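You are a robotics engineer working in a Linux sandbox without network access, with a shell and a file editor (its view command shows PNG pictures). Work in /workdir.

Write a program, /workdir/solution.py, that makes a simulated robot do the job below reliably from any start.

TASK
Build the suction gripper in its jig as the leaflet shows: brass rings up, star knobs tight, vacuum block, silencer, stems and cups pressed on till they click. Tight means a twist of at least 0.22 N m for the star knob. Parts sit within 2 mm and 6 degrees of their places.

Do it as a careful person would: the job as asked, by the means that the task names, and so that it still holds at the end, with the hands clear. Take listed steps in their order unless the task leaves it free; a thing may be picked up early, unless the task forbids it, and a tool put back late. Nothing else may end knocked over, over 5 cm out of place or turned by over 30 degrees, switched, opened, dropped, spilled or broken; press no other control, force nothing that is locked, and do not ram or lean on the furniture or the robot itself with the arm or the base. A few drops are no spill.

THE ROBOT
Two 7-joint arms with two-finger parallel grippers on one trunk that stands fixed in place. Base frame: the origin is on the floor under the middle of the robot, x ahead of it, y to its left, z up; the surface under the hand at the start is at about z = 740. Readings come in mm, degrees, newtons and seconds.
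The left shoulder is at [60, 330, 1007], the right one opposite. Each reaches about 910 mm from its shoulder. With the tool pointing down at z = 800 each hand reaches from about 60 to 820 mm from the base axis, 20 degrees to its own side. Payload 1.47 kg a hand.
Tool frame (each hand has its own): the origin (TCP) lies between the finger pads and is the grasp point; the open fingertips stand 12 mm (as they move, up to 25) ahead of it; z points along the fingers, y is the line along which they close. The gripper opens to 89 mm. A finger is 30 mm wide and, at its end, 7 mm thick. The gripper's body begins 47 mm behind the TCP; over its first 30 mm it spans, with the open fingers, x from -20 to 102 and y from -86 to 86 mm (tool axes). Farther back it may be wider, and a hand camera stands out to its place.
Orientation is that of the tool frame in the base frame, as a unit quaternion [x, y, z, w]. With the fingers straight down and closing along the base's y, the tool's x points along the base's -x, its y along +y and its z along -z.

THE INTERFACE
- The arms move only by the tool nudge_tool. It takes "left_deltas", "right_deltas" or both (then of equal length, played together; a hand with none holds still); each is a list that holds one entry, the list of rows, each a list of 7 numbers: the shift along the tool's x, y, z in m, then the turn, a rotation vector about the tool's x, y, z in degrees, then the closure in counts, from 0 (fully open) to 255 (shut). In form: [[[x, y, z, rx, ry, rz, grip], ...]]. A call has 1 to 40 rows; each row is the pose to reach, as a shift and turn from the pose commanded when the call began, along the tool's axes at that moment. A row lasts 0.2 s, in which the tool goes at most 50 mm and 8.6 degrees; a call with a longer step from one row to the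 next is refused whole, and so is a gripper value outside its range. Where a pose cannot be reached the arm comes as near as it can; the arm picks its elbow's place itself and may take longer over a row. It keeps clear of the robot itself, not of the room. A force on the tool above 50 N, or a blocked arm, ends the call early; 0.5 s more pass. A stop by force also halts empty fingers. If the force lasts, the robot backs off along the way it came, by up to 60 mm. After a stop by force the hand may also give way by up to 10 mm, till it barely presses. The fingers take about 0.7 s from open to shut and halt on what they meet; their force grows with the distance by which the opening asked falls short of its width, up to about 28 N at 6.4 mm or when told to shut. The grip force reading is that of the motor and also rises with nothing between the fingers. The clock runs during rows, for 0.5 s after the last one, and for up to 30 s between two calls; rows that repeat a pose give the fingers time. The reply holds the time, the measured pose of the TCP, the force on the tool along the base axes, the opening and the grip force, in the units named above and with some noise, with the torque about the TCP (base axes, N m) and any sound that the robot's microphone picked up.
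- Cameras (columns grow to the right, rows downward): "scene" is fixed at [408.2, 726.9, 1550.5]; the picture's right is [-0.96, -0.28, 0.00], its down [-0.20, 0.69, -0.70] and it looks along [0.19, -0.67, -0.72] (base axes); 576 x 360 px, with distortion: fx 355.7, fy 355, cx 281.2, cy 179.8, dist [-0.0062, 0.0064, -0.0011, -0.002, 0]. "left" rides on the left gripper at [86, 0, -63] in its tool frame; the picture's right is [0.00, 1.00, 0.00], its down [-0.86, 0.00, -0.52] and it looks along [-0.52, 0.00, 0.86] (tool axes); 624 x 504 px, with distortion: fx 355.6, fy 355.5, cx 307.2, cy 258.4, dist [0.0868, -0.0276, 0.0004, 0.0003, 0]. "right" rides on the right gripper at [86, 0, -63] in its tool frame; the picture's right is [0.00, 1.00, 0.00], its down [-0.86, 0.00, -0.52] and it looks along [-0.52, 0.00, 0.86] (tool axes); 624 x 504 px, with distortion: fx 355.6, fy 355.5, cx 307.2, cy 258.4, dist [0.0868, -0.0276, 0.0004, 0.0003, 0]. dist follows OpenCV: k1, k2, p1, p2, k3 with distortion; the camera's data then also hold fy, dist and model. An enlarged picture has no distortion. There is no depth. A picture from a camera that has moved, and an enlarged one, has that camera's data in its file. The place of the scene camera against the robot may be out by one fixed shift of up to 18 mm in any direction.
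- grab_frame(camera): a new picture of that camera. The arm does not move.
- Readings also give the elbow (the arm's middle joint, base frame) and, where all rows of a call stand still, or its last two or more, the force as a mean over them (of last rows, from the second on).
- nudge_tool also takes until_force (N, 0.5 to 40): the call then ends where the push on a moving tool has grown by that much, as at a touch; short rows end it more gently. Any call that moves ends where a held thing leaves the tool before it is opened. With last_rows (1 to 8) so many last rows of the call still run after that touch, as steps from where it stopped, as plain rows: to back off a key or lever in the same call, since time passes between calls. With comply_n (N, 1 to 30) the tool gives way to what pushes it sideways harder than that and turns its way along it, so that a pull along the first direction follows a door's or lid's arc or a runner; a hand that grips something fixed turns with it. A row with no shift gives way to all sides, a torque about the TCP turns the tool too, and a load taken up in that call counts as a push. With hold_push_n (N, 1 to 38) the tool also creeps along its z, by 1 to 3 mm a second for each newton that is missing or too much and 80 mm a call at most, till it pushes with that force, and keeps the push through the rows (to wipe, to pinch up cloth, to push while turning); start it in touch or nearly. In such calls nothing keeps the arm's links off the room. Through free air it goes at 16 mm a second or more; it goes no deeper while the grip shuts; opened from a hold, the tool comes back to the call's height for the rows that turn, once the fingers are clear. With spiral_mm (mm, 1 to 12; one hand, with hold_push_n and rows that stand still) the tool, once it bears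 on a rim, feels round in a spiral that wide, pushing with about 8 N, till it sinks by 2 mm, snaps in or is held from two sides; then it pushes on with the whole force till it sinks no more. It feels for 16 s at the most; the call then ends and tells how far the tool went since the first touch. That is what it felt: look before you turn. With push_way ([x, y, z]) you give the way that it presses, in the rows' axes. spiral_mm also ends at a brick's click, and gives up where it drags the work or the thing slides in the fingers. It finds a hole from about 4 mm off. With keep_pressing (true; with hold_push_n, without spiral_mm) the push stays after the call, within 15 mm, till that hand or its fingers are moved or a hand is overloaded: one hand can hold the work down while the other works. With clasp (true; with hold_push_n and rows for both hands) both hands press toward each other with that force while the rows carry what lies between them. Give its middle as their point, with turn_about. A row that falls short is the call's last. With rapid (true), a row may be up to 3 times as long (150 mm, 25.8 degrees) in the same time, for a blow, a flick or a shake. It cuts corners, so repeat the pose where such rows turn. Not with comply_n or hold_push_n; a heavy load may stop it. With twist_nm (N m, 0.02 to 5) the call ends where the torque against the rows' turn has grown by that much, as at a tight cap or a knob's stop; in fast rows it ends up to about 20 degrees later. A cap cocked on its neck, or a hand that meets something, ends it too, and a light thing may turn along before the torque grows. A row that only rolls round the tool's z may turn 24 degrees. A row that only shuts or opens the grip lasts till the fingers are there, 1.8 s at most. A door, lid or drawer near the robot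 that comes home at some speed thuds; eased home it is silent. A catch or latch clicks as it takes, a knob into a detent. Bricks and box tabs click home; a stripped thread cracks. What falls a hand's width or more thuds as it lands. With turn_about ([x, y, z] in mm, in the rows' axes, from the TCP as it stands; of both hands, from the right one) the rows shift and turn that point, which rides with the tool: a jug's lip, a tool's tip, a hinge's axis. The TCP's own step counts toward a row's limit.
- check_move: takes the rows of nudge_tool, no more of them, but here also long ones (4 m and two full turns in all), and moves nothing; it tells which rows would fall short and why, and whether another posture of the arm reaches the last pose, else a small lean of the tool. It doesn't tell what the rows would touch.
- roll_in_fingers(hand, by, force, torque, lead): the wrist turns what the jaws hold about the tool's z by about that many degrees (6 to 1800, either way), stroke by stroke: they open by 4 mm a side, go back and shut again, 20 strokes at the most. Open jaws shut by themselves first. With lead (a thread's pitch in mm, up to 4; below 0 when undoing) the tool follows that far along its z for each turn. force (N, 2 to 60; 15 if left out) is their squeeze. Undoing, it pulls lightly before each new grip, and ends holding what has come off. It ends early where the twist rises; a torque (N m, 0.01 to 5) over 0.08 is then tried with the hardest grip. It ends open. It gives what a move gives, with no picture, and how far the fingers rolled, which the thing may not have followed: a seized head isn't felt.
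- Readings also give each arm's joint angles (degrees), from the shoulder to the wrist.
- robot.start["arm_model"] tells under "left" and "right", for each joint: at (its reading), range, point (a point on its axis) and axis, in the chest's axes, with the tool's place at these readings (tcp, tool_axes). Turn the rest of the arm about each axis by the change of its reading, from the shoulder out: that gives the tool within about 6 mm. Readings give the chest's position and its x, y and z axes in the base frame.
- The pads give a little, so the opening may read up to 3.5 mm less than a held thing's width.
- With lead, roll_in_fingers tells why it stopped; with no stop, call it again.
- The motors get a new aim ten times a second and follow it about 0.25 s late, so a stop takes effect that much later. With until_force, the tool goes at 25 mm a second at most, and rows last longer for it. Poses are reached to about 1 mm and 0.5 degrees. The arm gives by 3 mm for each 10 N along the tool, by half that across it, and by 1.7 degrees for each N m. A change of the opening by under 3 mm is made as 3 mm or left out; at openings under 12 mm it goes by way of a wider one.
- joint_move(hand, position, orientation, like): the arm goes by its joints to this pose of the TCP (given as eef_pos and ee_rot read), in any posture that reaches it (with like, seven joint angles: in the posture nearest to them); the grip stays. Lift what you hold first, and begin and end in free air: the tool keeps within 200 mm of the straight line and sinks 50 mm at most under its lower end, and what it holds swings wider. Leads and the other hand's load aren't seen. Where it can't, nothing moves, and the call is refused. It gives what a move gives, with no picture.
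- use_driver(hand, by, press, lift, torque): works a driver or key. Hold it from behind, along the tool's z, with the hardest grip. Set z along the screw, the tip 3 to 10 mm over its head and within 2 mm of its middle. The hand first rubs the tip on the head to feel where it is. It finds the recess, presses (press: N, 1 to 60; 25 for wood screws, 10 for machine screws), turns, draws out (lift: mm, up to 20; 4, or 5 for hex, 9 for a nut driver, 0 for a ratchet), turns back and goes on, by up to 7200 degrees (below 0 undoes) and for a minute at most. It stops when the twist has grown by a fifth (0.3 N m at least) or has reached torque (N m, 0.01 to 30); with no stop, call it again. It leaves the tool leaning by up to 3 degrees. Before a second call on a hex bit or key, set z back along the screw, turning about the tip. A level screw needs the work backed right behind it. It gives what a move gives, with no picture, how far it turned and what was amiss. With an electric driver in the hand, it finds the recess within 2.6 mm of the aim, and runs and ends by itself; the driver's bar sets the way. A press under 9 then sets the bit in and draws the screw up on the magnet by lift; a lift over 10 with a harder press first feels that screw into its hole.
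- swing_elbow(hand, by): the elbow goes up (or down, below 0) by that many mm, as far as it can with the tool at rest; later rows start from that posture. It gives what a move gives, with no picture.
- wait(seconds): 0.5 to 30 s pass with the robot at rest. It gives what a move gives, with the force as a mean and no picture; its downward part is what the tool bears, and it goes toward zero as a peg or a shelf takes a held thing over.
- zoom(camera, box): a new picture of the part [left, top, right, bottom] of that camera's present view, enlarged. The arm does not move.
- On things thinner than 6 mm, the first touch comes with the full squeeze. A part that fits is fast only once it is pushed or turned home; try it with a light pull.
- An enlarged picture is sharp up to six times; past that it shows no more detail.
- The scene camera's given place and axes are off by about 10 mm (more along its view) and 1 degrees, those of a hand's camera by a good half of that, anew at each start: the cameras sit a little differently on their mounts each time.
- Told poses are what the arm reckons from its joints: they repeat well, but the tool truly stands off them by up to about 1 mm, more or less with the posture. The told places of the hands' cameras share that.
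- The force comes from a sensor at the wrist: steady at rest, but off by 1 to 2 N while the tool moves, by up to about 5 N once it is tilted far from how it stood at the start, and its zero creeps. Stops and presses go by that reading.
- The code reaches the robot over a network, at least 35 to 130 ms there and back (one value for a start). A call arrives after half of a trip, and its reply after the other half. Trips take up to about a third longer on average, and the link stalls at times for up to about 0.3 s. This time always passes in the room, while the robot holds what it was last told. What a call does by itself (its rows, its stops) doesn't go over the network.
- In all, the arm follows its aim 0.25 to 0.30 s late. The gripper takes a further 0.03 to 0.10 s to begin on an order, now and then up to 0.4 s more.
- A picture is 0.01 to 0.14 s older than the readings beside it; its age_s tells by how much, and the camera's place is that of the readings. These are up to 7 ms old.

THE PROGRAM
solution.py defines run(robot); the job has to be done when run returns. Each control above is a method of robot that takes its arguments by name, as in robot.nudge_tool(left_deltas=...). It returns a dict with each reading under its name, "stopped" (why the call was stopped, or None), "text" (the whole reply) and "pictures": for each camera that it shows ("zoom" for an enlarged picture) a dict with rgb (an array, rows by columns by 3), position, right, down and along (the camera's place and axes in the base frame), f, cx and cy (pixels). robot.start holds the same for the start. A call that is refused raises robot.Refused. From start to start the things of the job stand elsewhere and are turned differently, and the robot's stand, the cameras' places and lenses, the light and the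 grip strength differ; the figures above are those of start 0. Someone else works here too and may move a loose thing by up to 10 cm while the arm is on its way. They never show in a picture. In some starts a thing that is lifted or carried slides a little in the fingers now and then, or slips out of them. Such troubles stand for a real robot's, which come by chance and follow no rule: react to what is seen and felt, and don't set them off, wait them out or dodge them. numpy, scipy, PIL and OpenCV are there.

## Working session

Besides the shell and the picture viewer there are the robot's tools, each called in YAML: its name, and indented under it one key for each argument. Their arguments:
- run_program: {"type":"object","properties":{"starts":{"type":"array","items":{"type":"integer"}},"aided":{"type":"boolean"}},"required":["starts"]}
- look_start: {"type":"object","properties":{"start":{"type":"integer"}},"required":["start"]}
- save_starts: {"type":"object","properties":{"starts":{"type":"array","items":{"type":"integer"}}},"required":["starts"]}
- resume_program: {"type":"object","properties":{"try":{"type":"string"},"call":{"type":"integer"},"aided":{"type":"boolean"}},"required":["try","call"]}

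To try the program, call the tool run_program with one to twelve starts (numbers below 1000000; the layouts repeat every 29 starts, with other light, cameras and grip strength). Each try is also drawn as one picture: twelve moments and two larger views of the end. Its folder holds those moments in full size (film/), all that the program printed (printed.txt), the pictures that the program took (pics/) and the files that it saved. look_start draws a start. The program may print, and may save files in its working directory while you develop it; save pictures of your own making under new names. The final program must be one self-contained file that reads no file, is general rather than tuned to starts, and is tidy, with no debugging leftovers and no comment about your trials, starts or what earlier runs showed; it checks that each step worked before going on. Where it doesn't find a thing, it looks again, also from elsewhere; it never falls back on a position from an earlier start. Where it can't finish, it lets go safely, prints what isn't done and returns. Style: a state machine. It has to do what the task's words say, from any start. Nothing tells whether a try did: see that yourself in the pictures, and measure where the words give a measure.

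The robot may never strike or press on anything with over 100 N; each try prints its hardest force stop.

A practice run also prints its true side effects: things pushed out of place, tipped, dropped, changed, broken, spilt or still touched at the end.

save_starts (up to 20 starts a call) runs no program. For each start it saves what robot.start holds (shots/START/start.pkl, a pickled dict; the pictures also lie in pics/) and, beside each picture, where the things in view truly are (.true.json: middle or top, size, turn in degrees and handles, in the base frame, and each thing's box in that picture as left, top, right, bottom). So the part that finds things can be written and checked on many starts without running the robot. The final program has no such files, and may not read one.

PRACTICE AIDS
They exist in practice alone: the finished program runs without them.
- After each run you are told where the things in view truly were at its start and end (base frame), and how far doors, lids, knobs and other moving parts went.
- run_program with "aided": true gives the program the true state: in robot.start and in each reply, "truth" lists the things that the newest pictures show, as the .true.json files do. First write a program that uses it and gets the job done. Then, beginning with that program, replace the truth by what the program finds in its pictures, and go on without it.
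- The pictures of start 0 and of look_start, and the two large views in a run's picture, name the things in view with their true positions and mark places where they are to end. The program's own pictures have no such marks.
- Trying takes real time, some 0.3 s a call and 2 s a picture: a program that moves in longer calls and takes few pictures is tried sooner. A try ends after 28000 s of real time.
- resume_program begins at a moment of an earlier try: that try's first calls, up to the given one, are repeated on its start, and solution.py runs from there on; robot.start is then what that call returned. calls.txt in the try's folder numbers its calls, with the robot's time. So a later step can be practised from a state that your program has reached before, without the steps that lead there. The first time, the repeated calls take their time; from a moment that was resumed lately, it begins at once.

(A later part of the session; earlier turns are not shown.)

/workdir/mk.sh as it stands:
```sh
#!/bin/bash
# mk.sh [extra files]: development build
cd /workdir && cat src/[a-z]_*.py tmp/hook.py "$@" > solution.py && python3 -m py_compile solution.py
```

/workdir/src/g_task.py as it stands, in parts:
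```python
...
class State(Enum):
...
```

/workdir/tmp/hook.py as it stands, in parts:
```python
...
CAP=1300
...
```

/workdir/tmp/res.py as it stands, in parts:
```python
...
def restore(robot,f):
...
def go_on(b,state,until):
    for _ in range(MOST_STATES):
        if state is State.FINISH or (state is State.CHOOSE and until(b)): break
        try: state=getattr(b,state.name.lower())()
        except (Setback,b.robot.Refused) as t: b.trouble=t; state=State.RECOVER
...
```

```bash
cd /workdir; cat src/f_plan.py
```

```text
# ------------------------------------------------------------------ planning

STANDOFF, LIFT, EDGE_MARGIN = 70.0, 55.0, 100.0
PATIENCE = 240.0
ROOMY, LINK_RADIUS, SHOULDER_RADIUS = 7.0, 58.0, 122.0
SWIVELS = np.array([0, 20, -15, 40])
TILTS = (0, -10, 10, -20, 20, -32, 32, -45, 45)
STEEP_TILTS = (-58, 58)
LEANS = ((0, 0), (0, 4), (0, 8), (2, 8), (4, 8))
RISES = ((0, 0, 0), (0, 0, 60), (60, 0, 0), (70, 0, 70), (150, 0, 150), (0, 200, 0), (70, 200, 70), (280, 0, 280),
         (150, 200, 150), (70, 350, 70), (280, 300, 280))
TRUNK = Thing(Kind('trunk', Shape([(-150, 125, -400, 400, 0, 330, 0)], grain=25.0)), shift(z=TABLE))


class Grip(Enum):
    """How a part is taken: with room to spare, steeply or with the fingers brushing things, or just anyhow."""
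    EASY = auto()
    CRAMPED = auto()
    ANYHOW = auto()


@dataclass(eq=False)
class Stop:
    """A tool pose at which the fingers go between `opening` and `width`, on a part `span` wide at `target`.

    The tool comes from `before` and goes on to `after`, with the elbow at `swivel` and at least `least` of room.
    """
    cost: float
    pose: np.ndarray
    before: np.ndarray
    after: np.ndarray
    width: float = 0.0
    span: float = 0.0
    target: np.ndarray = None
    opening: float = 0.0
    swivel: float = 0.0
    least: float = 0.0


@dataclass(eq=False)
class Carry:
    """A part's way from where it lies to its seat, or else to a better spot or to the other hand's carry."""
    hand: Hand
    part: Thing
    take: Stop
    leave: Stop
    seat: Seat = None
    sequel: object = None

    @property
    def cost(self):
        return self.take.cost + self.leave.cost


def hand_at(pose, opening):
    return Thing(Kind('hand', gripper_shape(round(opening))), pose)


def gaps(shape, pose, things, limit):
    """The gap between a shape at a pose and each thing that is near it, up to the limit."""
    points, back = apply(pose, shape.skin), inv(pose)
    low, high = points.min(0) - limit, points.max(0) + limit
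    for thing in things:
        if np.linalg.norm(np.clip(thing.centre, low, high) - thing.centre) < thing.shape.radius:
            theirs, ours = apply(thing.pose, thing.shape.skin), apply(inv(thing.pose), points)
            theirs = apply(back, theirs[within(theirs, low, high)])
            ours = ours[within(ours, thing.shape.bounds[0] - limit, thing.shape.bounds[1] + limit)]
            yield min(shape.distance(theirs).min(initial=limit), thing.shape.distance(ours).min(initial=limit))


def crowding(shape, pose, things, least):
    """What it costs that things are close to a shape at a pose; infinite if one is closer than `least`."""
    cost = 0.0
    for gap in gaps(shape, pose, things, ROOMY):
        if gap < least:
            return np.inf
        cost += (ROOMY - gap) ** 2 / 20
    return cost


def passes(shape, poses, things, least):
    """Whether a shape keeps `least` from the things at all the poses."""
    return all(crowding(shape, pose, things, least) < np.inf for pose in poses)


def headroom(shape, pose):
    return apply(pose, shape.skin)[:, 2].min() - TABLE


def landed(kind, pose):
    """A part as it lies once it is let go at a pose."""
    return Thing(kind, raised(pose, -headroom(kind.shape, pose)))


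def link_gap(side, joints, things):
    """The least gap between the forearm and the bench, the things on it or the other arm's shoulder."""
    _, elbow, wrist = arm_frames(side, joints)
    points = np.vstack([elbow, spaced(elbow, wrist, 50), wrist])
    near = [t for t in things if np.linalg.norm(points - t.centre, axis=1).min() < t.shape.radius + 90]
    distances = [t.distance(points).min() for t in near if t is not TRUNK]
    shoulder = np.hypot(*(wrist - SHOULDER[side] * [1, -1, 1])[:2]) - SHOULDER_RADIUS
    return min([points[:, 2].min() - TABLE, shoulder, *distances]) - LINK_RADIUS


def reach(side, paths):
    """For each path of tool poses: the best swivel of the elbow, and what the strain costs (infinite: out of reach)."""
    costs = []
    for swivel in SWIVELS:
        joints, room = solve_arm(side, paths, swivel)
        room = room.reshape(paths.shape[:2]).min(1)
        smooth = np.abs(np.diff(joints.reshape(*paths.shape[:2], 7), axis=1)).max((1, 2), initial=0) < 50
        costs.append(np.where((room > 3) & smooth, np.maximum(20 - room, 0) / 10 + abs(swivel) / 100, np.inf))
    return SWIVELS[np.argmin(costs, axis=0)], np.min(costs, axis=0)


def any_diameter(part):
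    """Pinches across a part in every level direction; it may turn as the fingers close."""
    skin, back = apply(part.pose, part.shape.skin), inv(part.pose)
    for axis in (apply(turn(z=angle), X) for angle in range(0, 180, 15)):
        along = (skin - part.centre) @ axis
        centre = part.centre + axis * (along.min() + along.max()) / 2
        yield Pinch(apply(back, centre), back[:3, :3] @ axis, np.ptp(along), 9, 2, np.ptp(along) / 25)


def grasps(part, grip):
    """All the ways to set the fingers on a part."""
    axes_of, standing = part.pose[:3, :3], abs(part.pose[2, 2]) > 0.9
    tilts, shortfalls = (TILTS, (0,)) if grip is Grip.EASY else (TILTS + STEEP_TILTS, (0, 4, 9))
    for pinch in any_diameter(part) if grip is Grip.ANYHOW else part.kind.pinches:
        centre = apply(part.pose, pinch.centre)
        if pinch.axis is not None:
            axes = [axes_of @ pinch.axis]
        elif standing:
            axes = [axes_of @ apply(turn(z=a), Y) for a in range(0, 180, 15)]
        else:
            axes = [unit(np.cross(UP, axes_of[:, 2]))]
        width = 14 if grip is Grip.ANYHOW else pinch.width
        width = part.kind.grip_opening + 4 if part.kind.grip_opening else width
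        for axis, sign, tilt in itertools.product([a for a in axes if abs(a[2]) < 0.75], SIDES, tilts):
            pose = pointing(centre, axis * axis[2] - UP, np.cross(UP, sign * axis)) @ turn(y=tilt)
            floor = max(centre[2] - pinch.depth - 6 * (not standing), TABLE + 1.5 + abs(axis[2]) * (width / 2 + 7))
            for offset, short in itertools.product((0, -6, 6, -12, 12), shortfalls):
                inset = (centre[2] + offset * pose[2, 0] - 15 * abs(pose[2, 0]) - floor) / -pose[2, 2] - short
                if inset + pinch.face > 3:
                    tool = pose @ shift(offset, 0, inset - fingertip(width))
                    cost = pinch.cost + abs(tilt) / 20 + abs(offset) / 15 + max(0, 6 - inset - pinch.face) / 3
                    cost += short / 10 + 2 * axis[2] ** 2
                    yield Stop(cost, tool, tool @ shift(z=-STANDOFF), raised(tool, LIFT), width, pinch.width, part.pose)


def lifted(side, joints, height):
    """The posture near the given one that holds the tool higher."""
    if not height:
        return joints
    goal = raised(arm_frames(side, joints)[0], height)
    low, high = JOINT_LOW + [3, 3, 3, 41, 3, 3, 3], JOINT_HIGH - 3

    def errors(angles):
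        return np.r_[vector(inv(goal) @ arm_frames(side, angles)[0]) * [1, 1, 1, 2, 2, 2], 0.3 * (angles - joints)]

    return least_squares(errors, np.clip(joints, low + 0.1, high - 0.1), bounds=(low, high), xtol=1e-3).x


def best_of(options):
    """The cheapest (stop, hand); a parked hand counts as dearer."""
    return min(options, key=lambda option: option[0].cost + 0.6 * option[1].parked if option[0] else np.inf)


class Planner:
    """Chooses grasps, places and ways that the arms can reach without meeting anything."""

    def __init__(self, bench, hands):
        self.bench, self.hands = bench, hands
        self.failed, self.laid = [], []
        self.deadline = np.inf

    def workable(self, hand, stops, things, check):
        """The stops that are in reach and pass the check, the cheapest first; check(stop) is the cost of its room."""
        if not stops or process_time() > self.deadline:
            return
        swivels, strains = reach(hand.side, np.array([(s.before, s.pose, s.after) for s in stops]))
        poses = np.array([stop.pose for stop in stops])
        for pose in self.failed:
            strains += 2.0 * (np.abs((poses - pose)[:, :3] * [60, 60, 60, 1]).max((1, 2)) < 20)
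        queue = sorted((stops[i].cost + strains[i], i, None) for i in np.flatnonzero(strains < np.inf))
        while queue and process_time() < self.deadline:
            cost, i, checked = heapq.heappop(queue)
            if checked:
                yield replace(checked, cost=cost)
                continue
            stop = replace(stops[i], swivel=swivels[i])
            cost += check(stop)
            if cost < np.inf and link_gap(hand.side, solve_arm(hand.side, stop.pose, stop.swivel)[0][0], things) > 0:
                heapq.heappush(queue, (cost, i, stop))

    @staticmethod
    def finger_room(stop, part, things, least):
        """The cost of the room for the open and the shut fingers; sets how far they open."""
        shut = gripper_shape(round(stop.width))
        cost = crowding(shut, stop.pose, things, least) / 2 if headroom(shut, stop.pose) > 0.8 else np.inf
        if cost == np.inf:
            return cost
        options = []
        for spare, extra in ((12, 0.0), (6, 0.8)):
            fingers = gripper_shape(round(stop.span + spare))
            if passes(fingers, [stop.pose], [part], 0.3):
                options.append((crowding(fingers, stop.pose, things, least) / 2 + extra, stop.span + spare))
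                if options[-1][0] < 0.8:
                    break
        extra, stop.opening = min(options, default=(np.inf, 0))
        return cost + extra

    def takes(self, hand, part, things, grip=Grip.EASY):
        """The workable ways for this hand to take the part, and to lift it (away from the edge) or draw it out."""
        def check(stop):
            cost = self.finger_room(stop, part, things, least)
            fingers, offset = gripper_shape(round(stop.opening)), inv(stop.pose) @ part.pose
            way = [stop.pose @ shift(z=-distance) for distance in (30, STANDOFF)]
            if cost == np.inf or not passes(fingers, way, things, least):
                return np.inf
            exits = [(shift(x=inward) @ stop.after, 5.0, 5.0)] * bool(inward)
            afters = stop.after, stop.before, *(shift(*way) @ stop.pose for way in sideways)
            for after, finger_gap, part_gap in exits + [(after, least - 1, -1.5) for after in afters]:
                way = np.array([shift(*(after - stop.pose)[:3, 3] * k) @ stop.pose for k in (0.3, 0.6, 1)])
                if passes(fingers, way, things, finger_gap) and passes(part.shape, way @ offset, things, part_gap):
                    stop.after, stop.least = after, least
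                    return cost
            return np.inf

        inward = np.clip(self.bench.mat[0, 0] + EDGE_MARGIN - part.centre[0], 0, LIFT)
        least, sideways = (1.0, []) if grip is Grip.EASY else (-1.5, circle(0, 0, 15, 55, 30)[0])
        return self.workable(hand, list(grasps(part, grip)), things, check)

    def still_free(self, take, pose, part):
        """Whether the fingers have room at a grasp that has been moved to the pose."""
        fingers, things = gripper_shape(round(take.opening)), self.bench.things(part)
        return min(gaps(fingers, pose, things, 1.0), default=1.0) >= take.least - 0.7

    def leaves(self, hand, kind, take, targets, things, seated):
        """The workable ways to leave a part, held as in `take`, at one of the (cost, pose) targets."""
        def check(stop):
            part = Thing(kind, stop.target)
            cost = self.finger_room(stop, part, things, 0.3)
            fingers = gripper_shape(round(stop.opening))
            if cost == np.inf or not passes(fingers, [raised(stop.pose, h) for h in (15, 40)], things, 0.3):
                return np.inf
            return cost + (0 if seated else crowding(kind.shape, stop.target, things, 5.0))

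        hold = inv(take.target) @ take.pose
        spins = [turn(z=a) for a in range(0, 360, 180 if kind.keyed else 15)]
        stops = []
        for (cost, target), spin in itertools.product(targets, spins):
            pose = target @ spin @ hold
            if abs(pose[2, 1]) < 0.2 and pose[2, 2] < (0.25 if seated else -0.45):
                above = raised(pose, LIFT + kind.entry * seated)
                stops.append(Stop(cost, pose, above, above, take.width, take.span, target @ spin))
        return self.workable(hand, stops, things, check)

    def direct(self, part, seat, things, bound=np.inf, grip=Grip.EASY):
        """The cheapest carry that brings the part straight to its seat, if one costs less than the bound."""
        best, target = None, raised(self.bench.place_of(seat), part.kind.proud)
        for hand in self.by_distance(part.centre):
            for count, take in enumerate(self.takes(hand, part, things, grip)):
                if take.cost >= bound or (best and count > 12):
                    break
                leave = next(self.leaves(hand, part.kind, take, [(0.0, target)], things, True), None)
                if leave and take.cost + leave.cost < bound:
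                    best = Carry(hand, part, take, leave, seat)
                    bound = best.cost - 0.2
        return best

    def free_spots(self, part, things, near):
        """Ways to lay the part on the mat, away from other things and close to a point, as (cost, pose)."""
        bench, kind = self.bench, part.kind
        points = grid(*(np.arange(low, high, 30) for low, high in zip(bench.mat[0] + 60, bench.mat[1] - 30)), [TABLE])
        room = np.min([t.distance(points + height * UP) for t in things + bench.future for height in (5, 55)], axis=0)
        lack = np.maximum(min(kind.shape.radius, 60) + 45 - room, 0)
        costs = lack / 10 + np.linalg.norm((points - near)[:, :2], axis=1) / 120
        targets = []
        for _ in range(10):
            i = costs.argmin()
            for (rank, rest), drop in itertools.product(enumerate(kind.rests), (0, 6, 12)):
                yaws = range(0, 360, 30) if kind.keyed or abs(rest[2, 2]) < 0.9 else [0]
                pose = resting(rest, kind.shape, TABLE + drop)
                targets += [(costs[i] + rank + drop / 2, shift(*points[i, :2]) @ turn(z=yaw) @ pose) for yaw in yaws]
            costs[np.linalg.norm(points - points[i], axis=1) < 80] = np.inf
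        return targets

    def transfer(self, part, things, seat=None, grip=Grip.EASY, further=False):
        """A carry that lays the part on a free spot.

        Given a seat, the part must get there from that spot: directly, or with `further` by one more transfer.
        """
        onward = self.transfer if further else self.direct
        targets = self.free_spots(part, things, self.bench.place_of(seat)[:3, 3] if seat else part.centre)
        targets = [(cost, pose) for cost, pose in targets if pose[2, 2] > -0.9 or further or seat is None]
        misses = 0
        for hand in self.by_distance(part.centre):
            for take in self.takes(hand, part, things, grip):
                while leave := next(self.leaves(hand, part.kind, take, targets, things, False), None):
                    moved = landed(part.kind, leave.target)
                    if seat is None or onward(part=moved, things=things, seat=seat):
                        return Carry(hand, part, take, leave)
                    misses += 1
                    if misses == 6:
                        return None
                    targets = [(cost, pose) for cost, pose in targets if abs(pose[2, 2] - moved.pose[2, 2]) > 0.1
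                               or np.hypot(*(apply(pose, part.shape.centre) - moved.centre)[:2]) > 10]
        return None

    def handing_over(self, part, seat, grip):
        """A carry that holds an overturned long part up, so that the other hand can take it the right way round."""
        if not part.kind.long or part.pose[2, 2] > 0.9:
            return None
        things, place = self.obstacles(part), self.bench.place_of(seat)
        catches = [replace(grasp, opening=grasp.span + 12) for grasp in grasps(Thing(part.kind, place), Grip.EASY)]
        for giver, taker in itertools.permutations(self.by_distance(part.centre)):
            pairs = itertools.product(itertools.islice(self.takes(giver, part, things, grip), 80), catches)
            for take, grasp in sorted(pairs, key=lambda pair: pair[0].cost + pair[1].cost)[:4000]:
                first, second = inv(part.pose) @ take.pose, inv(place) @ grasp.pose
                if abs(first[0, 3] - second[0, 3]) > 50:
                    leave = next(self.leaves(taker, part.kind, grasp, [(0.0, place)], things, True), None)
                    meeting = leave and self.meeting(giver, take, taker, grasp, things)
                    if meeting:
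                        return Carry(giver, part, take, meeting[0], sequel=Carry(taker, part, meeting[1], leave, seat))
        return None

    def meeting(self, giver, first, taker, second, things):
        """Two hands' grasps on one part, moved to where both hands reach them over the bench."""
        def moved(stop, target):
            pose = target @ inv(stop.target) @ stop.pose
            back = pose @ shift(z=-STANDOFF)
            return replace(stop, cost=target[2, 3] / 100, pose=pose, before=back, after=back, target=target)

        def check(stop):
            return crowding(gripper_shape(round(stop.opening)), stop.pose, things, ROOMY)

        one, other = moved(first, UPRIGHT), moved(second, UPRIGHT)
        if not passes(gripper_shape(round(one.opening)), [one.pose], [hand_at(other.pose, other.opening)], ROOMY):
            return None
        points = grid([self.bench.mat[0, 0] + 120], (-80, 0, 80), (TABLE + 200, TABLE + 280))
        turns = [turn(*angles) for angles in Rotation.create_group('O').as_rotvec(degrees=True)]
        targets = [shift(*point) @ turn(z=yaw) @ way for point in points for yaw in (0, 45) for way in turns]
        offers = self.workable(giver, [moved(first, target) for target in targets], things, check)
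        pairs = [(offer, catch) for offer in offers
                 for catch in self.workable(taker, [moved(second, offer.target)], things, check)]
        return min(pairs, key=lambda pair: pair[0].cost + pair[1].cost, default=None)

    def unloading(self, hand):
        """A carry that lays down the part that the hand holds."""
        part, things = Thing(hand.held.kind, hand.pose @ hand.held.offset), self.obstacles()
        take = Stop(0.0, hand.pose, hand.pose, hand.pose, hand.opening, hand.opening + 4, part.pose)
        leaves = self.leaves(hand, part.kind, take, self.free_spots(part, things, part.centre), things, False)
        return next((Carry(hand, part, take, leave) for leave in leaves), None)

    def obstacles(self, *without):
        return self.bench.things(*without) + [TRUNK]

    def by_distance(self, point):
        return sorted(self.hands, key=lambda hand: np.linalg.norm(SHOULDER[hand.side] - point))

    def next_carry(self, seat):
        """The carry that brings the seat's filling on; a part that lies on the jig or the work goes first."""
        bench, place = self.bench, self.bench.place_of(seat)[:3, 3]
        parts = sorted((p for p in bench.loose if p.kind is seat.kind), key=lambda p: np.linalg.norm(p.centre - place))
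        strays = [p for p in parts if headroom(p.shape, p.pose) > 4 or not passes(p.shape, [p.pose], [bench.jig], -0.5)]
        carries = itertools.chain(self.carries(strays, seat), self.carries([p for p in parts if p not in strays], seat))
        self.deadline = process_time() + PATIENCE
        carry = next(filter(None, carries), None)
        self.deadline = np.inf
        return carry

    def carries(self, parts, seat):
        """What can be done for a seat, the best first: a direct carry, a detour, or moving a neighbour away."""
        for grip in (Grip.EASY, Grip.CRAMPED):
            best = None
            for part in parts:
                best = self.direct(part, seat, self.obstacles(part), best.cost - 0.5 if best else np.inf, grip) or best
            yield best
            yield from (self.handing_over(part, seat, grip) for part in parts)
            for further, part in itertools.product((False, True), parts):
                yield self.transfer(part, self.obstacles(part), seat, grip, further)
            for part, other in itertools.product(parts, self.bench.loose):
                if other not in (part, *self.laid) and next(gaps(part.shape, part.pose, [other], 45), 45) < 45:
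                    yield self.transfer(other, self.obstacles(other), None, grip)
        for grip, part in itertools.product((Grip.CRAMPED, Grip.ANYHOW), parts):
            if part not in self.laid:
                yield self.transfer(part, self.obstacles(part), None, grip)

    def clearing(self):
        """A carry for a part that could no longer be taken once the gripper is built over it."""
        bench, future = self.bench, self.bench.future
        for part in bench.loose:
            things = self.obstacles(part)
            column = apply(part.pose, part.shape.skin) * [1, 1, 0] + (TABLE + 56) * UP
            if part.kind is not ARM and any(t.distance(column).min() < 45 for t in future):
                hand = self.by_distance(part.centre)[0]
                if next(self.takes(hand, part, things + future), Stop(np.inf, *[None] * 3)).cost > 2.5:
                    carry = self.transfer(part, things)
                    if carry:
                        return carry
        return None

    def from_above(self, point, width, part):
        """The best hand and pose for bringing the fingertips, `width` apart, straight down on a point of a part."""
        things, fingers = self.obstacles(part), gripper_shape(round(width))
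        options = []
        for hand in self.hands:
            outward, stops = unit((point - SHOULDER[hand.side]) * [1, 1, 0]), []
            for leans, roll in itertools.product(LEANS, range(0, 360, 15)):
                back = turn(z=roll) @ shift(z=-fingertip(width))
                pose, high = (pointing(point, np.radians(lean) * outward - UP, outward) @ back for lean in leans)
                stops.append(Stop(leans[0] + leans[1] / 6, pose, raised(high, 42), raised(pose, 8)))
            stop = next(self.workable(hand, stops, things, lambda s: crowding(fingers, s.pose, things, 1.0)), None)
            options.append((stop, hand))
        return best_of(options)

    def viewpoint(self, point, distance, used=()):
        """The best hand and pose for a picture of a point, from a direction unlike the used ones."""
        things, fingers, stops = self.obstacles(), gripper_shape(89), []
        for slant, azimuth in [(0, 0), *itertools.product((18, 36), range(0, 360, 45))]:
            way = apply(turn(z=azimuth) @ turn(y=slant), UP)
            cost = slant / 30 + sum(3 * max(0, 1 - angle_between(way, other) / 30) for other in used)
            cost += 3 * any(t.hides(point[None], point + distance * way)[0] for t in things)
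            for roll in range(0, 360, 45):
                pose = pointing(point + distance * way, -way, apply(turn(z=roll), X)) @ inv(MOUNT)
                stops.append(Stop(cost, pose, pose, pose))

        def check(stop):
            return 0.0 if min(gaps(fingers, stop.pose, things, 40), default=40) > 30 else np.inf

        return best_of([(next(self.workable(hand, stops, things, check), None), hand) for hand in self.hands])

    def route(self, hand, goal):
        """The postures through which the arm gets to the goal posture without meeting anything."""
        things = self.bench.things()
        other = next(h for h in self.hands if h is not hand)
        others = [hand_at(other.pose, other.opening)]
        if other.held:
            others.append(Thing(other.held.kind, other.pose @ other.held.offset))
        bodies = [(gripper_shape(round(hand.opening)), UPRIGHT)]
        if hand.held:
            bodies.append((hand.held.kind.shape, hand.held.offset))

        def room(joints):
            tool = arm_frames(hand.side, joints)[0]
            placed = [(shape, tool @ offset) for shape, offset in bodies]
            nearest = [min((gap for body in placed for gap in gaps(*body, group, 20)), default=20)
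                       for group in (things, others)]
            lowest = min(headroom(*body) for body in placed)
            return np.minimum([link_gap(hand.side, joints, things) + 15, lowest - 10, *nearest], 20)

        def clear(a, b):
            steps = spaced(0, 1, 3 / max(np.abs(b - a).max(), 1))
            return all((room(a + (b - a) * k) > margins).all() for k in steps)

        margins = np.minimum(room(hand.joints), room(goal)) - 4
        for first, middle, last in RISES:
            start, end = lifted(hand.side, hand.joints, first), lifted(hand.side, goal, last)
            between = lifted(hand.side, (start + end) / 2, middle)
            vias = [via for via, rise in ((start, first), (between, middle), (end, last)) if rise]
            if all(clear(a, b) for a, b in zip([hand.joints, *vias], [*vias, goal])):
                return [*vias, goal]
        raise Unreachable('no free way for the arm')
```

```bash
cd /workdir; cat src/e_bench.py src/d_arm.py; ls runs/056_start76/*.pkl | grep '/s0' | head -40
```

```text
# ------------------------------------------------------------------ the bench

FAINT, LIKELY, CERTAIN, PLAIN = 0.2, 0.45, 0.6, 0.8
SUPPORTS = TABLE + np.array([0, 10, 28, 55, 78])
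PARTS = {BEAM: 1, KNOB: 2, BLOCK: 1, CUP: 4, ARM: 2, STEM: 4, SILENCER: 1}
# Where to search for each: the region's middle and extent in the jig's frame, the range of turn, and the grain.
SURROUNDINGS = ((RACK, (50, -270), (60, 60), 6, 2.0),
                (BIN, (320, -450), (70, 70), 8, 3.0),
                (LEAFLET, (220, 0), (130, 260), 18, 4.0))


@dataclass(eq=False)
class Seat:
    """A place in the finished gripper, in the jig's frame, and the part that has been put there."""
    kind: Kind
    pose: np.ndarray
    parent: object = None
    part: Thing = None
    fastened: bool = False
    done: bool = False
    doubted: bool = False
    tries: int = 0


def leaflet_steps():
    """The seats in the leaflet's order; the far rings come first, as the hand reaches past the near ones."""
    beam = Seat(BEAM, shift(z=14) @ turn(z=90))
    arms = {s: Seat(ARM, shift(0, 85 * s, 50), beam) for s in SIDES}
    knobs = [Seat(KNOB, shift(0, 85 * s, 62), beam) for s in SIDES]
    block = Seat(BLOCK, shift(z=50) @ turn(z=90), beam)
    stems = [Seat(STEM, shift(x, 85 * s, 50.5), arms[s]) for x in (70, -70) for s in SIDES]
    cups = [Seat(CUP, raised(stem.pose, 40.5), stem) for stem in stems]
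    return [beam, *arms.values(), *knobs, block, Seat(SILENCER, shift(z=64), block), *stems, *cups]


class Bench:
    """What is known about the things on the bench."""

    def __init__(self):
        self.jig = None
        self.seats = leaflet_steps()
        self.fixtures, self.loose, self.mirages = [], [], []
        self.mat = None

    @property
    def built(self):
        return [seat.part for seat in self.seats if seat.part]

    @property
    def future(self):
        """The parts as they will stand in the seats that are still empty."""
        return [Thing(seat.kind, self.place_of(seat)) for seat in self.seats if not seat.part]

    def things(self, *without):
        return [t for t in (*self.built[::-1], self.jig, *self.loose, *self.fixtures) if t and t not in without]

    def place_of(self, seat):
        """Where the seat is, given how the part under it has come to stand."""
        pose = self.jig.pose @ seat.pose
        if seat.parent and seat.parent.part:
            move = seat.parent.part.pose @ inv(self.jig.pose @ seat.parent.pose)
            pose[:2, 3] = apply(move, pose[:3, 3])[:2]
        return pose

    def brace_for(self, seat):
        """The sideways push, for each newton down, that keeps a push beyond the arms' rests from tipping the work."""
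        x, height = seat.pose[0, 3], seat.pose[2, 3] + seat.kind.top - 50
        return self.jig.pose[:2, 0] * (np.clip(x, -47, 47) - x) / height

    def missing(self, kind):
        return PARTS[kind] - sum(t.kind is kind for t in self.built + self.loose)

    def holds(self, points, inset=0.0):
        """Which points lie over the part of the bench where things can be, by `inset` from its near edge."""
        return within(points[:, :2], self.mat[0] - (20 - inset, 140), self.mat[1] + (170, 140))

    def gap_to_things(self, points, *without):
        """How far the points are from the things that a part could lie on."""
        return np.min([t.distance(points) for t in self.things(*without) if t.kind not in (LEAFLET, BIN)], axis=0)

    def bears(self, thing, *without):
        """Whether a part could rest where it seems to be; the bench's edge is easily taken for a long one."""
        skin = apply(thing.pose, thing.shape.skin)
        lowest = skin[:, 2].min() - TABLE
        propped = min(lowest, self.gap_to_things(skin, *without).min()) < 12
        return propped and lowest > -15 and self.holds(thing.centre[None], 35 * thing.kind.long)[0]

    def map_out(self, views):
        """Find the mat, and the things that stand around the jig."""
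        cells = []
        for view in views:
            level = view.level(400, 4.0)
            green = cv2.erode((level.colours & MAT > 0).astype(np.uint8), np.ones((7, 7))) > 0
            cells.append(np.rint(spots(view, level, green, TABLE)[:, :2] / 10))
        self.mat = 10 * np.percentile(np.unique(np.vstack(cells), axis=0), (1.5, 98.5), axis=0) + [[-18], [18]]
        self.fixtures = []
        for kind, middle, extent, turns, grain in SURROUNDINGS:
            yaws = heading(self.jig.pose[:, 0]) + np.arange(-turns, turns + 1, 2)
            thing = sweep_region(kind, views, apply(self.jig.pose, (*middle, 0)), extent, yaws, grain)
            thing.pose = fit([thing], views, (5, 5, 0.01, 0.01, 0.01, 2), 1.5 * grain, self.things()) @ thing.pose
            self.fixtures.append(thing)

    def confirm(self, views, point, reach):
        """Fit the loose parts near the point anew where the pictures show them well; forget those that are gone."""
        for part in [p for p in self.loose if np.linalg.norm(p.centre - point) < reach + p.shape.radius]:
            others = self.things(part)
            if max(visible_edges(view, part, others)[2] for view in views) > 0.6:
                seen = askew(locate(part, views, others), best_view(part, views, others), others)
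                if seen.quality > LIKELY and self.bears(seen, part):
                    part.pose, part.quality = seen.pose, seen.quality
                else:
                    self.loose.remove(part)
                    self.mirages.append(part)

    def verify(self, view, kinds, hiders=()):
        """Whether the built parts of these kinds still show in their seats; one that does not is reopened, once."""
        for seat in self.seats:
            if seat.done and seat.kind in kinds and not seat.doubted:
                quality, share = judge(seat.part, view, [*hiders, *self.things(seat.part)])
                if share > 0.3 and quality < 0.25:
                    seat.done, seat.doubted = False, True
                    return False
        return True

    def supports(self, height):
        """A test of which points have the bench, or a thing, under them at that height."""
        if height == TABLE:
            return self.holds
        return lambda points: self.gap_to_things(points * [1, 1, 0] + height * UP) < 8

    def is_free(self, thing, *without):
        """Whether a part could lie there, and has not been looked for there in vain."""
        known = any(t.kind is thing.kind and np.linalg.norm(t.centre - thing.centre) < 8
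                    and angle_between(t.pose[:3, 2], thing.pose[:3, 2]) < 12 for t in self.mirages)
        return not known and self.bears(thing) and not any(overlap(thing, t) for t in self.things(*without))

    def take_in(self, found, least):
        """Add the best of the things found to the loose parts, as far as such parts are missing."""
        for thing in sorted(found, key=lambda t: -t.quality):
            if thing.quality > least and self.missing(thing.kind) > 0 and self.is_free(thing):
                self.loose.append(thing)

    def find(self, views):
        """Search the pictures for the parts that lie on the bench in their usual way."""
        for kind in PARTS:
            tries = self.missing(kind) + (8 if kind is STEM else 4)
            self.take_in(search(kind, kind.rests[0], views, self.things(), self.holds, TABLE, tries), LIKELY)

    def suspects(self, kind, views, tries):
        """Where the pictures may show a part, lying anyhow on the bench or on other things; the likeliest first."""
        found = [thing for rest, height in itertools.product(kind.rests, SUPPORTS)
                 for thing in search(kind, rest, views, self.things(), self.supports(height), height, tries)]
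        found = [discounted(t, views, self.things()) for t in found if t.quality > FAINT and self.is_free(t, self.jig)]
        return sorted((t for t in found if t.quality > FAINT), key=lambda t: -t.quality)


# ------------------------------------------------------------------ arms

SHOULDER = {'left': np.array([60.0, 330.0, 1007.0]), 'right': np.array([60.0, -330.0, 1007.0])}
SPIN = {'left': -1, 'right': 1}
LINKS = np.array([(0, 0, 0), (0, 0, 0), (0, 0, 0), (52.5, 0, 293), (-77.5, 0, 342.5), (0, 0, 0), (-76, 0, 97)])
FLANGE = shift(z=149.8) @ turn(z=180)
JOINT_LOW = np.array([-175, -116, -175, -3, -175, -95, -175])
JOINT_HIGH = np.array([175, 118, 175, 181, 175, 178, 175])
FULL_OPENING = 88.9
STEP_DOWN, STEP_LOAD, SMALL_STEPS, BRACE_FROM = 1.8, 2.0, 16, 12.0


def solve_arm(side, poses, swivel=0.0):
    """Joint angles for tool poses, with the elbow swung outward by `swivel`, and the room left to the limits."""
    poses = np.asarray(poses).reshape(-1, 4, 4)
    shoulder, spin, z = SHOULDER[side], SPIN[side], poses[:, :3, 2]
    upper, lower = np.linalg.norm(LINKS[3]), np.linalg.norm(LINKS[4])
    base = poses[:, :3, 3] - (LINKS[6, 2] + FLANGE[2, 3]) * z
    wrist = base - 38 * unit(base - shoulder)
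    for _ in range(14):
        reach, line, before = np.linalg.norm(wrist - shoulder, axis=1), unit(wrist - shoulder), wrist
        span = np.clip(reach, 60, upper + lower - 0.01)
        above = unit(UP - line * line[:, 2:])
        bend = above * np.cos(np.radians(swivel)) - spin * np.cross(above, line) * np.sin(np.radians(swivel))
        along = (upper ** 2 - lower ** 2 + span ** 2) / (2 * span)
        elbow = shoulder + line * along[:, None] + bend * np.sqrt(np.maximum(upper ** 2 - along ** 2, 0))[:, None]
        axis4, way = np.cross(bend, line), unit(wrist - elbow)
        axis5 = (way * LINKS[4, 2] - np.cross(axis4, way) * LINKS[4, 0]) / lower
        axis6 = unit(np.cross(axis5, z))
        offset = np.cross(axis6, z)
        wrist = base - LINKS[6, 0] * offset
    way = unit(elbow - shoulder)
    axis3 = (way * LINKS[3, 2] - np.cross(axis4, way) * LINKS[3, 0]) / upper
    lean = np.where(dot(axis3, line * [1, 1, 0]) > 0, 1, -1)
    azimuth = np.arctan2(lean * axis3[:, 1], lean * axis3[:, 0])
    axis2 = np.c_[-np.sin(azimuth), np.cos(azimuth), 0 * azimuth]

    def angle(a, b, axis):
        return np.degrees(np.arctan2(dot(np.cross(a, b), axis), dot(a, b)))

    joints = np.c_[spin * np.degrees(azimuth), angle(UP, axis3, axis2), spin * angle(axis2, axis4, axis3),
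                   (angle(axis3, axis5, axis4) + 90) % 360 - 90, spin * angle(axis4, axis6, axis5),
                   angle(axis5, z, axis6), spin * angle(offset, -poses[:, :3, 0], z)]
    room = np.minimum(joints - JOINT_LOW, JOINT_HIGH - joints).min(1)
    room = np.minimum.reduce([room, (648 - reach) / 1.5, (reach - 205) / 2, joints[:, 5] - 5])
    return joints, np.where(np.linalg.norm(wrist - before, axis=1) < 0.5, room, -1)


def arm_frames(side, joints):
    """The tool's pose, the elbow and the wrist at these joint angles."""
    pose, origins = shift(*SHOULDER[side]), []
    for i, (link, angle) in enumerate(zip(LINKS, joints)):
        pose = pose @ shift(*link) @ (turn(y=angle) if i % 2 else turn(z=SPIN[side] * angle))
        origins.append(pose[:3, 3])
    return pose @ FLANGE, origins[3], origins[5]


def pointing(position, way, camera_side):
    """The tool pose with the fingers along `way` and the camera toward `camera_side`."""
    z = unit(way)
    y = unit(np.cross(z, camera_side))
    pose = shift(*position)
    pose[:3, :3] = np.array([np.cross(y, z), y, z]).T
    return pose


class Setback(Exception):
    """A step did not go as planned."""


class Unreachable(Setback):
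    """The arm has no way to a pose."""


class Dropped(Setback):
    """The held part is no longer between the fingers."""


@dataclass
class Held:
    """A part between the fingers, at `offset` in the tool frame."""
    kind: Kind
    offset: np.ndarray
    least_opening: float


class Hand:
    """One arm: its readings, the pose that it was last told to reach, and its camera."""

    def __init__(self, robot, side):
        self.robot, self.side = robot, side
        self.camera = Camera()
        self.bias = np.zeros(3)
        self.closure = 0.0
        self.held = None
        self.parked = False
        self.clicked = False
        self.read(robot.start)
        self.first_view = self.view_of(robot.start['pictures'][side])

    def read(self, reply, expected=None):
        """Take in a reply; `expected` is where the call should have brought the tool."""
        side = self.side
        self.pose = shift(*(np.array(reply[side + '_eef_pos']) + self.bias))
        self.pose[:3, :3] = Rotation.from_quat(reply[side + '_ee_rot']).as_matrix()
        self.joints = np.array(reply[side + '_joint angles'])
        self.force = np.array(reply[side + '_force'])
        self.twist = reply[side + '_wrist_torque'][2]
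        self.opening = reply[side + '_opening']
        self.stopped = reply['stopped'] or ''
        self.text = reply['text']
        sounds = ' '.join(line for line in self.text.splitlines() if line.startswith('heard'))
        self.clicked |= 'snap' in sounds or 'click' in sounds
        miss = None if expected is None or self.stopped else vector(inv(expected) @ self.pose)
        if miss is None or np.linalg.norm(miss) > 2.5:
            self.aim = self.pose.copy()
        else:
            self.aim = expected @ small(0.25 * miss)

    def check_hold(self):
        if self.held and (self.opening < self.held.least_opening or 'left the tool' in self.stopped):
            raise Dropped('a part slipped out of the fingers')

    def follow(self, poses, **options):
        """Run the tool through poses that lie one row apart; says whether it got to the end."""
        for start in range(0, len(poses), 40):
            chunk, back = poses[start:start + 40], inv(self.aim)
            rows = [[*(vector(back @ pose) * [1e-3, 1e-3, 1e-3, 1, 1, 1]).tolist(), self.closure] for pose in chunk]
            self.read(self.robot.nudge_tool(**{self.side + '_deltas': [rows]}, **options), chunk[-1])
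            self.check_hold()
            if self.stopped:
                return False
        return True

    def glide(self, goal, speed=150.0, **options):
        """Move in a straight line, at so many mm a second."""
        way = vector(inv(self.aim) @ goal)
        count = int(max(1, np.ceil(np.linalg.norm(way[:3]) / (0.2 * speed)), np.ceil(np.linalg.norm(way[3:]) / 8)))
        return self.follow([self.aim @ small(way * min(i / count, 1)) for i in range(1, count + 2)], **options)

    def step(self, x=0.0, y=0.0, z=0.0, **options):
        """Shift the tool's aim along the base's axes."""
        return self.glide(shift(x, y, z) @ self.aim, **options)

    def bear_down(self, unloaded, force, travel, brace=np.zeros(2)):
        """Push down in small steps till something clicks or the force or the travel is reached, then unload.

        Under load the arm swings away from its shoulder and leans, so each step draws it back and rights it;
        past BRACE_FROM the tool also pushes sideways, by `brace` for each further newton. An arm that has given
        way by much more than SMALL_STEPS counts as blocked, so the steps that are then missing are made as one.
        """
        def after(step):
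            return shift(*step[:3]) @ about(apply(self.aim, fingertip(self.opening) * Z), turn(*step[3:])) @ self.aim

        self.clicked, start, steps = False, self.pose, []
        back = 0.5 * unit((SHOULDER[self.side] - start[:3, 3])[:2])
        while len(steps) <= SMALL_STEPS:
            load, gone = self.force - unloaded, (self.pose - start)[:3, 3]
            if self.clicked or load[2] >= force or -gone[2] > travel or np.hypot(*gone[:2]) > 4:
                break
            excess = load[:2] + brace * max(load[2] + STEP_LOAD - BRACE_FROM, 0)
            sideways = np.clip(0.2 * excess, -1.5, 1.5) + back * (load[2] > 1)
            more = [[*sideways, -STEP_DOWN, *0.5 * vector(start @ inv(self.pose))[3:]]]
            if len(steps) == SMALL_STEPS:
                more = [np.mean(steps[-6:], axis=0)] * min(int(np.ceil((force - load[2]) / STEP_LOAD)), 7)
            steps += more
            if not self.follow([after(k * np.sum(more, axis=0)) for k in (0.6, 1, 1)]):
                break
        loaded = steps[::-1][:max(0, round((self.force - unloaded)[2] / STEP_LOAD))]
        self.follow([after(-way) for way in np.cumsum(loaded, axis=0)])

    def jump(self, goal, joints):
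        """Move by the joints, into the given posture."""
        position, orientation = goal[:3, 3] - self.bias, Rotation.from_matrix(goal[:3, :3]).as_quat()
        try:
            reply = self.robot.joint_move(hand=self.side, position=position.tolist(), orientation=orientation.tolist(),
                                          like=joints.tolist())
        except self.robot.Refused:
            return False
        self.read(reply, goal)
        self.check_hold()
        return not self.stopped

    def aim_fingers(self, opening):
        """Set the opening that the next rows ask for."""
        self.closure = float(np.clip(255 * (1 - opening / FULL_OPENING), 0, 255))

    def move_fingers(self, opening):
        self.aim_fingers(opening)
        self.follow([self.aim] * 2)

    def view_of(self, picture):
        view = View(picture, self.camera, self.opening)
        change = view.tool[:3, 3] - self.pose[:3, 3]
        if np.linalg.norm(change) < 4:
            self.bias += change
            self.pose, self.aim = shift(*change) @ self.pose, shift(*change) @ self.aim
        if view.wide:
            self.camera.learn_colour(view.rgb)
        return view

    def look(self):
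        return self.view_of(self.robot.grab_frame(camera=self.side)['pictures'][self.side])

    def zoom(self, view, point, size):
        """An enlarged picture, `size` mm high, of a point that the view shows."""
        local = apply(inv(view.pose), point)
        frame = np.array(view.rgb.shape[1::-1])
        half = np.clip(size / 2 * view.focal[0] / local[2], frame[1] / 12, frame[1] / 2 - 1) * frame / frame[1]
        middle = np.clip(view.pixels(local), half, frame - half)
        box = [int(edge) for edge in (*(middle - half), *(middle + half))]
        return self.view_of(self.robot.zoom(camera=self.side, box=box)['pictures']['zoom'])

    def study(self, point, size):
        """A whole picture and an enlarged one of the point."""
        wide = self.look()
        return [wide, self.zoom(wide, point, size)]
runs/056_start76/s0042_choose.pkl
runs/056_start76/s0042_search.pkl
runs/056_start76/s0062_choose.pkl
runs/056_start76/s0075_choose.pkl
runs/056_start76/s0096_choose.pkl
runs/056_start76/s0106_search.pkl
runs/056_start76/s0114_choose.pkl
runs/056_start76/s0118_choose.pkl
runs/056_start76/s0122_search.pkl
runs/056_start76/s0126_choose.pkl
runs/056_start76/s0130_choose.pkl
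runs/056_start76/s0134_choose.pkl
runs/056_start76/s0138_choose.pkl
runs/056_start76/s0142_search.pkl
runs/056_start76/s0150_choose.pkl
runs/056_start76/s0154_choose.pkl
runs/056_start76/s0158_search.pkl
runs/056_start76/s0166_choose.pkl
runs/056_start76/s0170_choose.pkl
runs/056_start76/s0174_choose.pkl
runs/056_start76/s0178_choose.pkl
runs/056_start76/s0182_search.pkl
runs/056_start76/s0190_choose.pkl
runs/056_start76/s0194_choose.pkl
runs/056_start76/s0198_search.pkl
runs/056_start76/s0206_choose.pkl
runs/056_start76/s0210_choose.pkl
runs/056_start76/s0214_search.pkl
runs/056_start76/s0222_choose.pkl
runs/056_start76/s0226_search.pkl
runs/056_start76/s0287_choose.pkl
runs/056_start76/s0287_search.pkl
runs/056_start76/s0291_choose.pkl
runs/056_start76/s0296_choose.pkl
runs/056_start76/s0300_search.pkl
runs/056_start76/s0304_choose.pkl
runs/056_start76/s0308_choose.pkl
runs/056_start76/s0312_search.pkl
runs/056_start76/s0316_choose.pkl
runs/056_start76/s0320_choose.pkl
```

```bash
cd /workdir; cat > tmp/x1.py <<'E'
def run(robot):
    b=restore(robot,'/workdir/runs/056_start76/s0114_choose.pkl')
    global CAP; CAP=200
    go_on(b,State.CHOOSE,lambda b:all(s.done for s in b.bench.seats[:3]) or _CALLS[0]>150)
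E
./mk.sh tmp/res.py tmp/x1.py; sed -n 108,120p runs/056_start76/calls.txt
```

```text
108 177.1 s grab_frame
109 177.2 s zoom
110 179.0 s zoom
111 188.7 s joint_move
112 188.7 s grab_frame
113 188.8 s zoom
114 195.0 s zoom
115 206.3 s joint_move
116 207.5 s nudge_tool
117 207.5 s grab_frame
118 207.6 s zoom
119 219.3 s joint_move
120 220.3 s nudge_tool
```

resume_program:
  try: "056_start76"
  call: 114

```text
start 76: the program ran to its end; ended at 252 s after 32 calls; force stops 0; side effects: none; picture: runs/057_start76/film.png
truly, at the start (base frame, mm): main beam middle [617.0, 461.0, 769.0], turned -31.0 degrees; cross arm middle [645.0, 183.0, 746.0], turned -112.0 degrees; cross arm middle [473.0, 264.0, 746.0], turned -29.0 degrees; cup stem middle [576.0, -217.0, 749.0], turned -108.0 degrees; suction cup middle [380.0, 36.0, 751.0], turned -88.0 degrees; cup stem middle [495.0, -337.0, 749.0], turned 46.0 degrees; suction cup middle [435.0, -382.0, 751.0], turned -69.0 degrees; star knob middle [647.0, 322.0, 751.0], turned 171.0 degrees; cup stem middle [453.0, 101.0, 749.0], turned -161.0 degrees; suction cup middle [461.0, -157.0, 751.0], turned 17.0 degrees; cup stem middle [693.0, -383.0, 749.0], turned -26.0 degrees; suction cup middle [384.0, -151.0, 751.0], turned 90.0 degrees; star knob middle [693.0, 49.0, 751.0], turned 92.0 degrees; vacuum block middle [434.0, -49.0, 752.0], turned 71.0 degrees; silencer middle [654.0, -294.0, 748.0], turned 65.0 degrees
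truly, at the end (base frame, mm): main beam middle [570.0, 0.0, 783.0], turned 90.0 degrees; cross arm middle [570.0, -85.0, 796.0], turned -90.0 degrees; cross arm middle [570.0, 85.0, 796.0], turned -90.0 degrees; cup stem middle [576.0, -217.0, 749.0], turned -108.0 degrees; suction cup middle [380.0, 36.0, 751.0], turned -88.0 degrees; cup stem middle [495.0, -337.0, 749.0], turned 46.0 degrees; suction cup middle [435.0, -382.0, 751.0], turned -69.0 degrees; star knob middle [647.0, 322.0, 751.0], turned 171.0 degrees; cup stem middle [398.0, 130.0, 749.0], turned -54.0 degrees; suction cup middle [461.0, -157.0, 751.0], turned 17.0 degrees; cup stem middle [693.0, -383.0, 749.0], turned -26.0 degrees; star knob middle [693.0, 49.0, 751.0], turned 92.0 degrees; vacuum block middle [434.0, -49.0, 752.0], turned 71.0 degrees; silencer middle [654.0, -294.0, 748.0], turned 65.0 degrees; gripper leaflet middle [915.0, -87.0, 873.0], turned -89.0 degrees
```

```bash
cd /workdir; grep -v '^      view' runs/057_start76/log.txt | cut -c1-210 | head -70
```

```text
    195.0 #0 r __init__ [ 339.  -559.  1051.5]  F [ 0.5  0.4 -0.2] T -0.04 op 88.7 J [-50 -40  -2 146  28  57 -64] 2.46 times; it has an f, cx and cy of its own
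    195.0 #0 l __init__ [602.1 287.2 969.5]  F [ 0.  -0.4 -0.2] T -0.02 op 11.9 J [ -4  23   1  86  18  83 -40] 2.46 times; it has an f, cx and cy of its own
    195.0 #0 r restore [ 339.  -559.8 1051.7]  F [ 0.5  0.4 -0.2] T -0.04 op 88.7 J [-50 -40  -2 146  28  57 -64] 2.46 times; it has an f, cx and cy of its own
    195.0 #0 l restore [602.2 288.6 970.3]  F [ 0.  -0.4 -0.2] T -0.02 op 11.9 J [ -4  23   1  86  18  83 -40] 2.46 times; it has an f, cx and cy of its own
STATE choose t=195.0 call 0 real=134 cpu=0 rss=99 
STATE pick t=195.0 call 0 real=142 cpu=8 rss=102 cross arm l at [484. 254. 753.] q 0.96 tilt 0 w 12/24 sw 0 cost 2.0 least 1.0 -> SPOT [452. -80. 940.] tilt 90 op 24 sw 0 cost 9.4
    204.9 #1 l drive [464.3 225.2 838.7] err [-0.9  0.1 -0.7] F [ 0.1 -0.4  0.2] T 0.0 op 11.9 J [  10    2    5  138    0   40 -109] 
    206.1 #2 l move_fingers [464.9 225.2 839. ] err [-0.   0.1 -0.2] F [ 0.5 -0.2  0.2] T 0.0 op 22.9 J [  10    2    4  138    0   40 -108] 
  CONFIRM cross arm  q 0.96 moved 0.8 
    207.6 #5 l grasp [465.9 226.  824.4] err [ 0.2  0.3 -0.1] F [ 0.3 -0.4  0.1] T 0.0 op 22.9 J [  10    4    4  138   -1   38 -109] 
    210.6 #6 l grasp [465.5 225.4 769.3] err [-0.2 -0.3 -0.2] F [ 0.3 -0.5  0.3] T 0.0 op 22.9 J [  14   12    0  140    0   28 -109] 
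    211.8 #7 l move_fingers [465.4 225.4 769.4] err [-0.2 -0.2 -0. ] F [ 0.  -0.5  0.1] T -0.01 op 11.9 J [  14   12    0  140    0   28 -109] 
    213.5 #8 l pick [465.5 225.4 824.3] err [-0.1 -0.2 -0.1] F [ 0.4 -0.5 -1.1] T -0.01 op 11.9 J [  14    4    0  138    0   38 -109] 
STATE hand_over t=213.5 call 8 real=156 cpu=9 rss=126 
    220.8 #9 l drive [ 417.5  -63.5 1005.3] err [ 0.4 -0.3 -0.5] F [-0.1 -0.5 -1.2] T 0.01 op 11.9 J [ 19   5   6 138 110  76 124] 
    221.7 #10 l drive [417.8 -63.2 945.7] err [ 0.8 -0.  -0.3] F [ 0.2 -0.4 -1. ] T -0.03 op 11.9 J [ 24  14   0 137 112  79 116] 
    224.4 #11 r drive [ 470.   -79.7 1036.7] err [-0.   0.3  0. ] F [0.2 0.1 0.1] T 0.0 op 88.7 J [ 24   0   7 105   0  75  31] 
    225.8 #12 r move_fingers [ 469.9  -80.  1036.8] err [-0.1 -0.   0.1] F [ 0.3  0.1 -0.1] T -0.01 op 36.5 J [ 24   0   7 105   0  75  31] 
  HELD cross arm shift [-0.1 -0.3 -0.2] turn [ 0.4 -0.9  0.2] q 0.97 
    227.1 #15 r grasp [ 469.3  -77.6 1022.3] err [-0.3  0.2 -0.6] F [0.3 0.1 0. ] T 0.0 op 36.5 J [ 24   1   8 107  -1  72  31] 
    230.1 #16 r grasp [470.2 -77.9 967.5] err [ 0.3  0.3 -0.4] F [0.1 0.  0.1] T 0.0 op 36.5 J [ 24   2   8 114  -1  64  31] 
    231.3 #17 r move_fingers [470.2 -77.9 967.5] err [ 0.2  0.2 -0.3] F [0.3 1.1 0. ] T -0.18 op 25.2 J [ 24   2   8 114  -1  64  32] 
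    232.5 #18 l move_fingers [415.7 -61.8 946.8] err [-0.2  0.4 -0.1] F [ 0.  -0.5  0. ] T 0.01 op 23.5 J [ 23  14   0 137 111  79 116] 
    234.1 #19 l hand_over [416.9   6.8 945.5] err [ 0.   0.  -0.5] F [ 0.3 -0.5 -0.1] T -0.04 op 23.5 J [ 17  12  -4 142 102  85 116] 
STATE insert t=234.1 call 19 real=188 cpu=9 rss=126 
    238.5 #20 l drive [ 338.8  560.2 1051.5] err [-0.2  0.2 -0.1] F [ 0.5 -0.4  0.2] T 0.03 op 23.5 J [-54 -39   1 146  30  58 -66] 
    240.4 #21 r drive [587.8  84.4 893.5] err [-0.1  0.1 -0.2] F [ 0.3 -0.1  0. ] T 0.0 op 25.2 J [37 45  2 63 -1 71 38] 
    241.8 #22 r insert [587.8  83.9 859.6] err [-0.1 -0.4 -1.1] F [0.  0.1 0. ] T -0.02 op 25.2 J [37 47  2 66 -1 67 39] 
  HELD cross arm shift [-0.7 -0.1  1.1] turn [ 0.  -0.2  0.3] q 0.94 
  DRIFT [-0.42, 0.3, 0.39, 0.09, 0.17, 0.03] q 0.95 beam [-0.   0.2  0.  -0.   0.   0.1]
    243.4 #25 r sinks_in [587.9  84.3 843.2] err [-0.3 -0.2  0.3] F [ 0.   0.2 -0.1] T 0.01 op 25.2 J [37 48  2 68 -2 65 39] 
    246.6 #26 r sinks_in [588.9  84.7 818.2] err [0.7 0.2 1.8] F [-0.1  0.1  2.4] T -0.01 op 25.2 J [37 50  2 68 -2 62 39] 
  SINK cross arm True h 0.3 [0.7 0.2]
    247.8 #27 r move_fingers [588.4  84.4 816.5] err [-0.  -0.2 -0.3] F [0.3 0.2 0. ] T -0.01 op 37.1 J [37 50  2 69 -2 62 39] 
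    249.3 #28 r let_go [588.4  84.2 871.5] err [-0.  -0.3 -0.2] F [-0.1  0.1 -0.4] T -0.01 op 37.1 J [37 46  2 65 -2 68 39] 
STATE inspect t=249.3 call 28 real=205 cpu=10 rss=126 
    250.9 #29 r drive [569.2  84.2 905.6] err [-0.4 -0.1 -0.9] F [ 0.1  0.3 -0.5] T -0.01 op 37.1 J [39 41  1 68  0 71  0] 
    252.3 #30 r move_fingers [569.   84.3 906.3] err [-0.5  0.   0. ] F [ 0.2  0.2 -0.1] T -0.01 op 0.0 J [39 41  1 68  0 71  0] 
  DRIFT [-0.19, 0.18, 0.36, -0.2, -0.06, -0.01] q 0.97 beam [-0.2  0.   0.  -0.  -0.   0.1]
  SEATED q 0.93 
  MISFIT cross arm [0.5 0.  0.  0.1]
```

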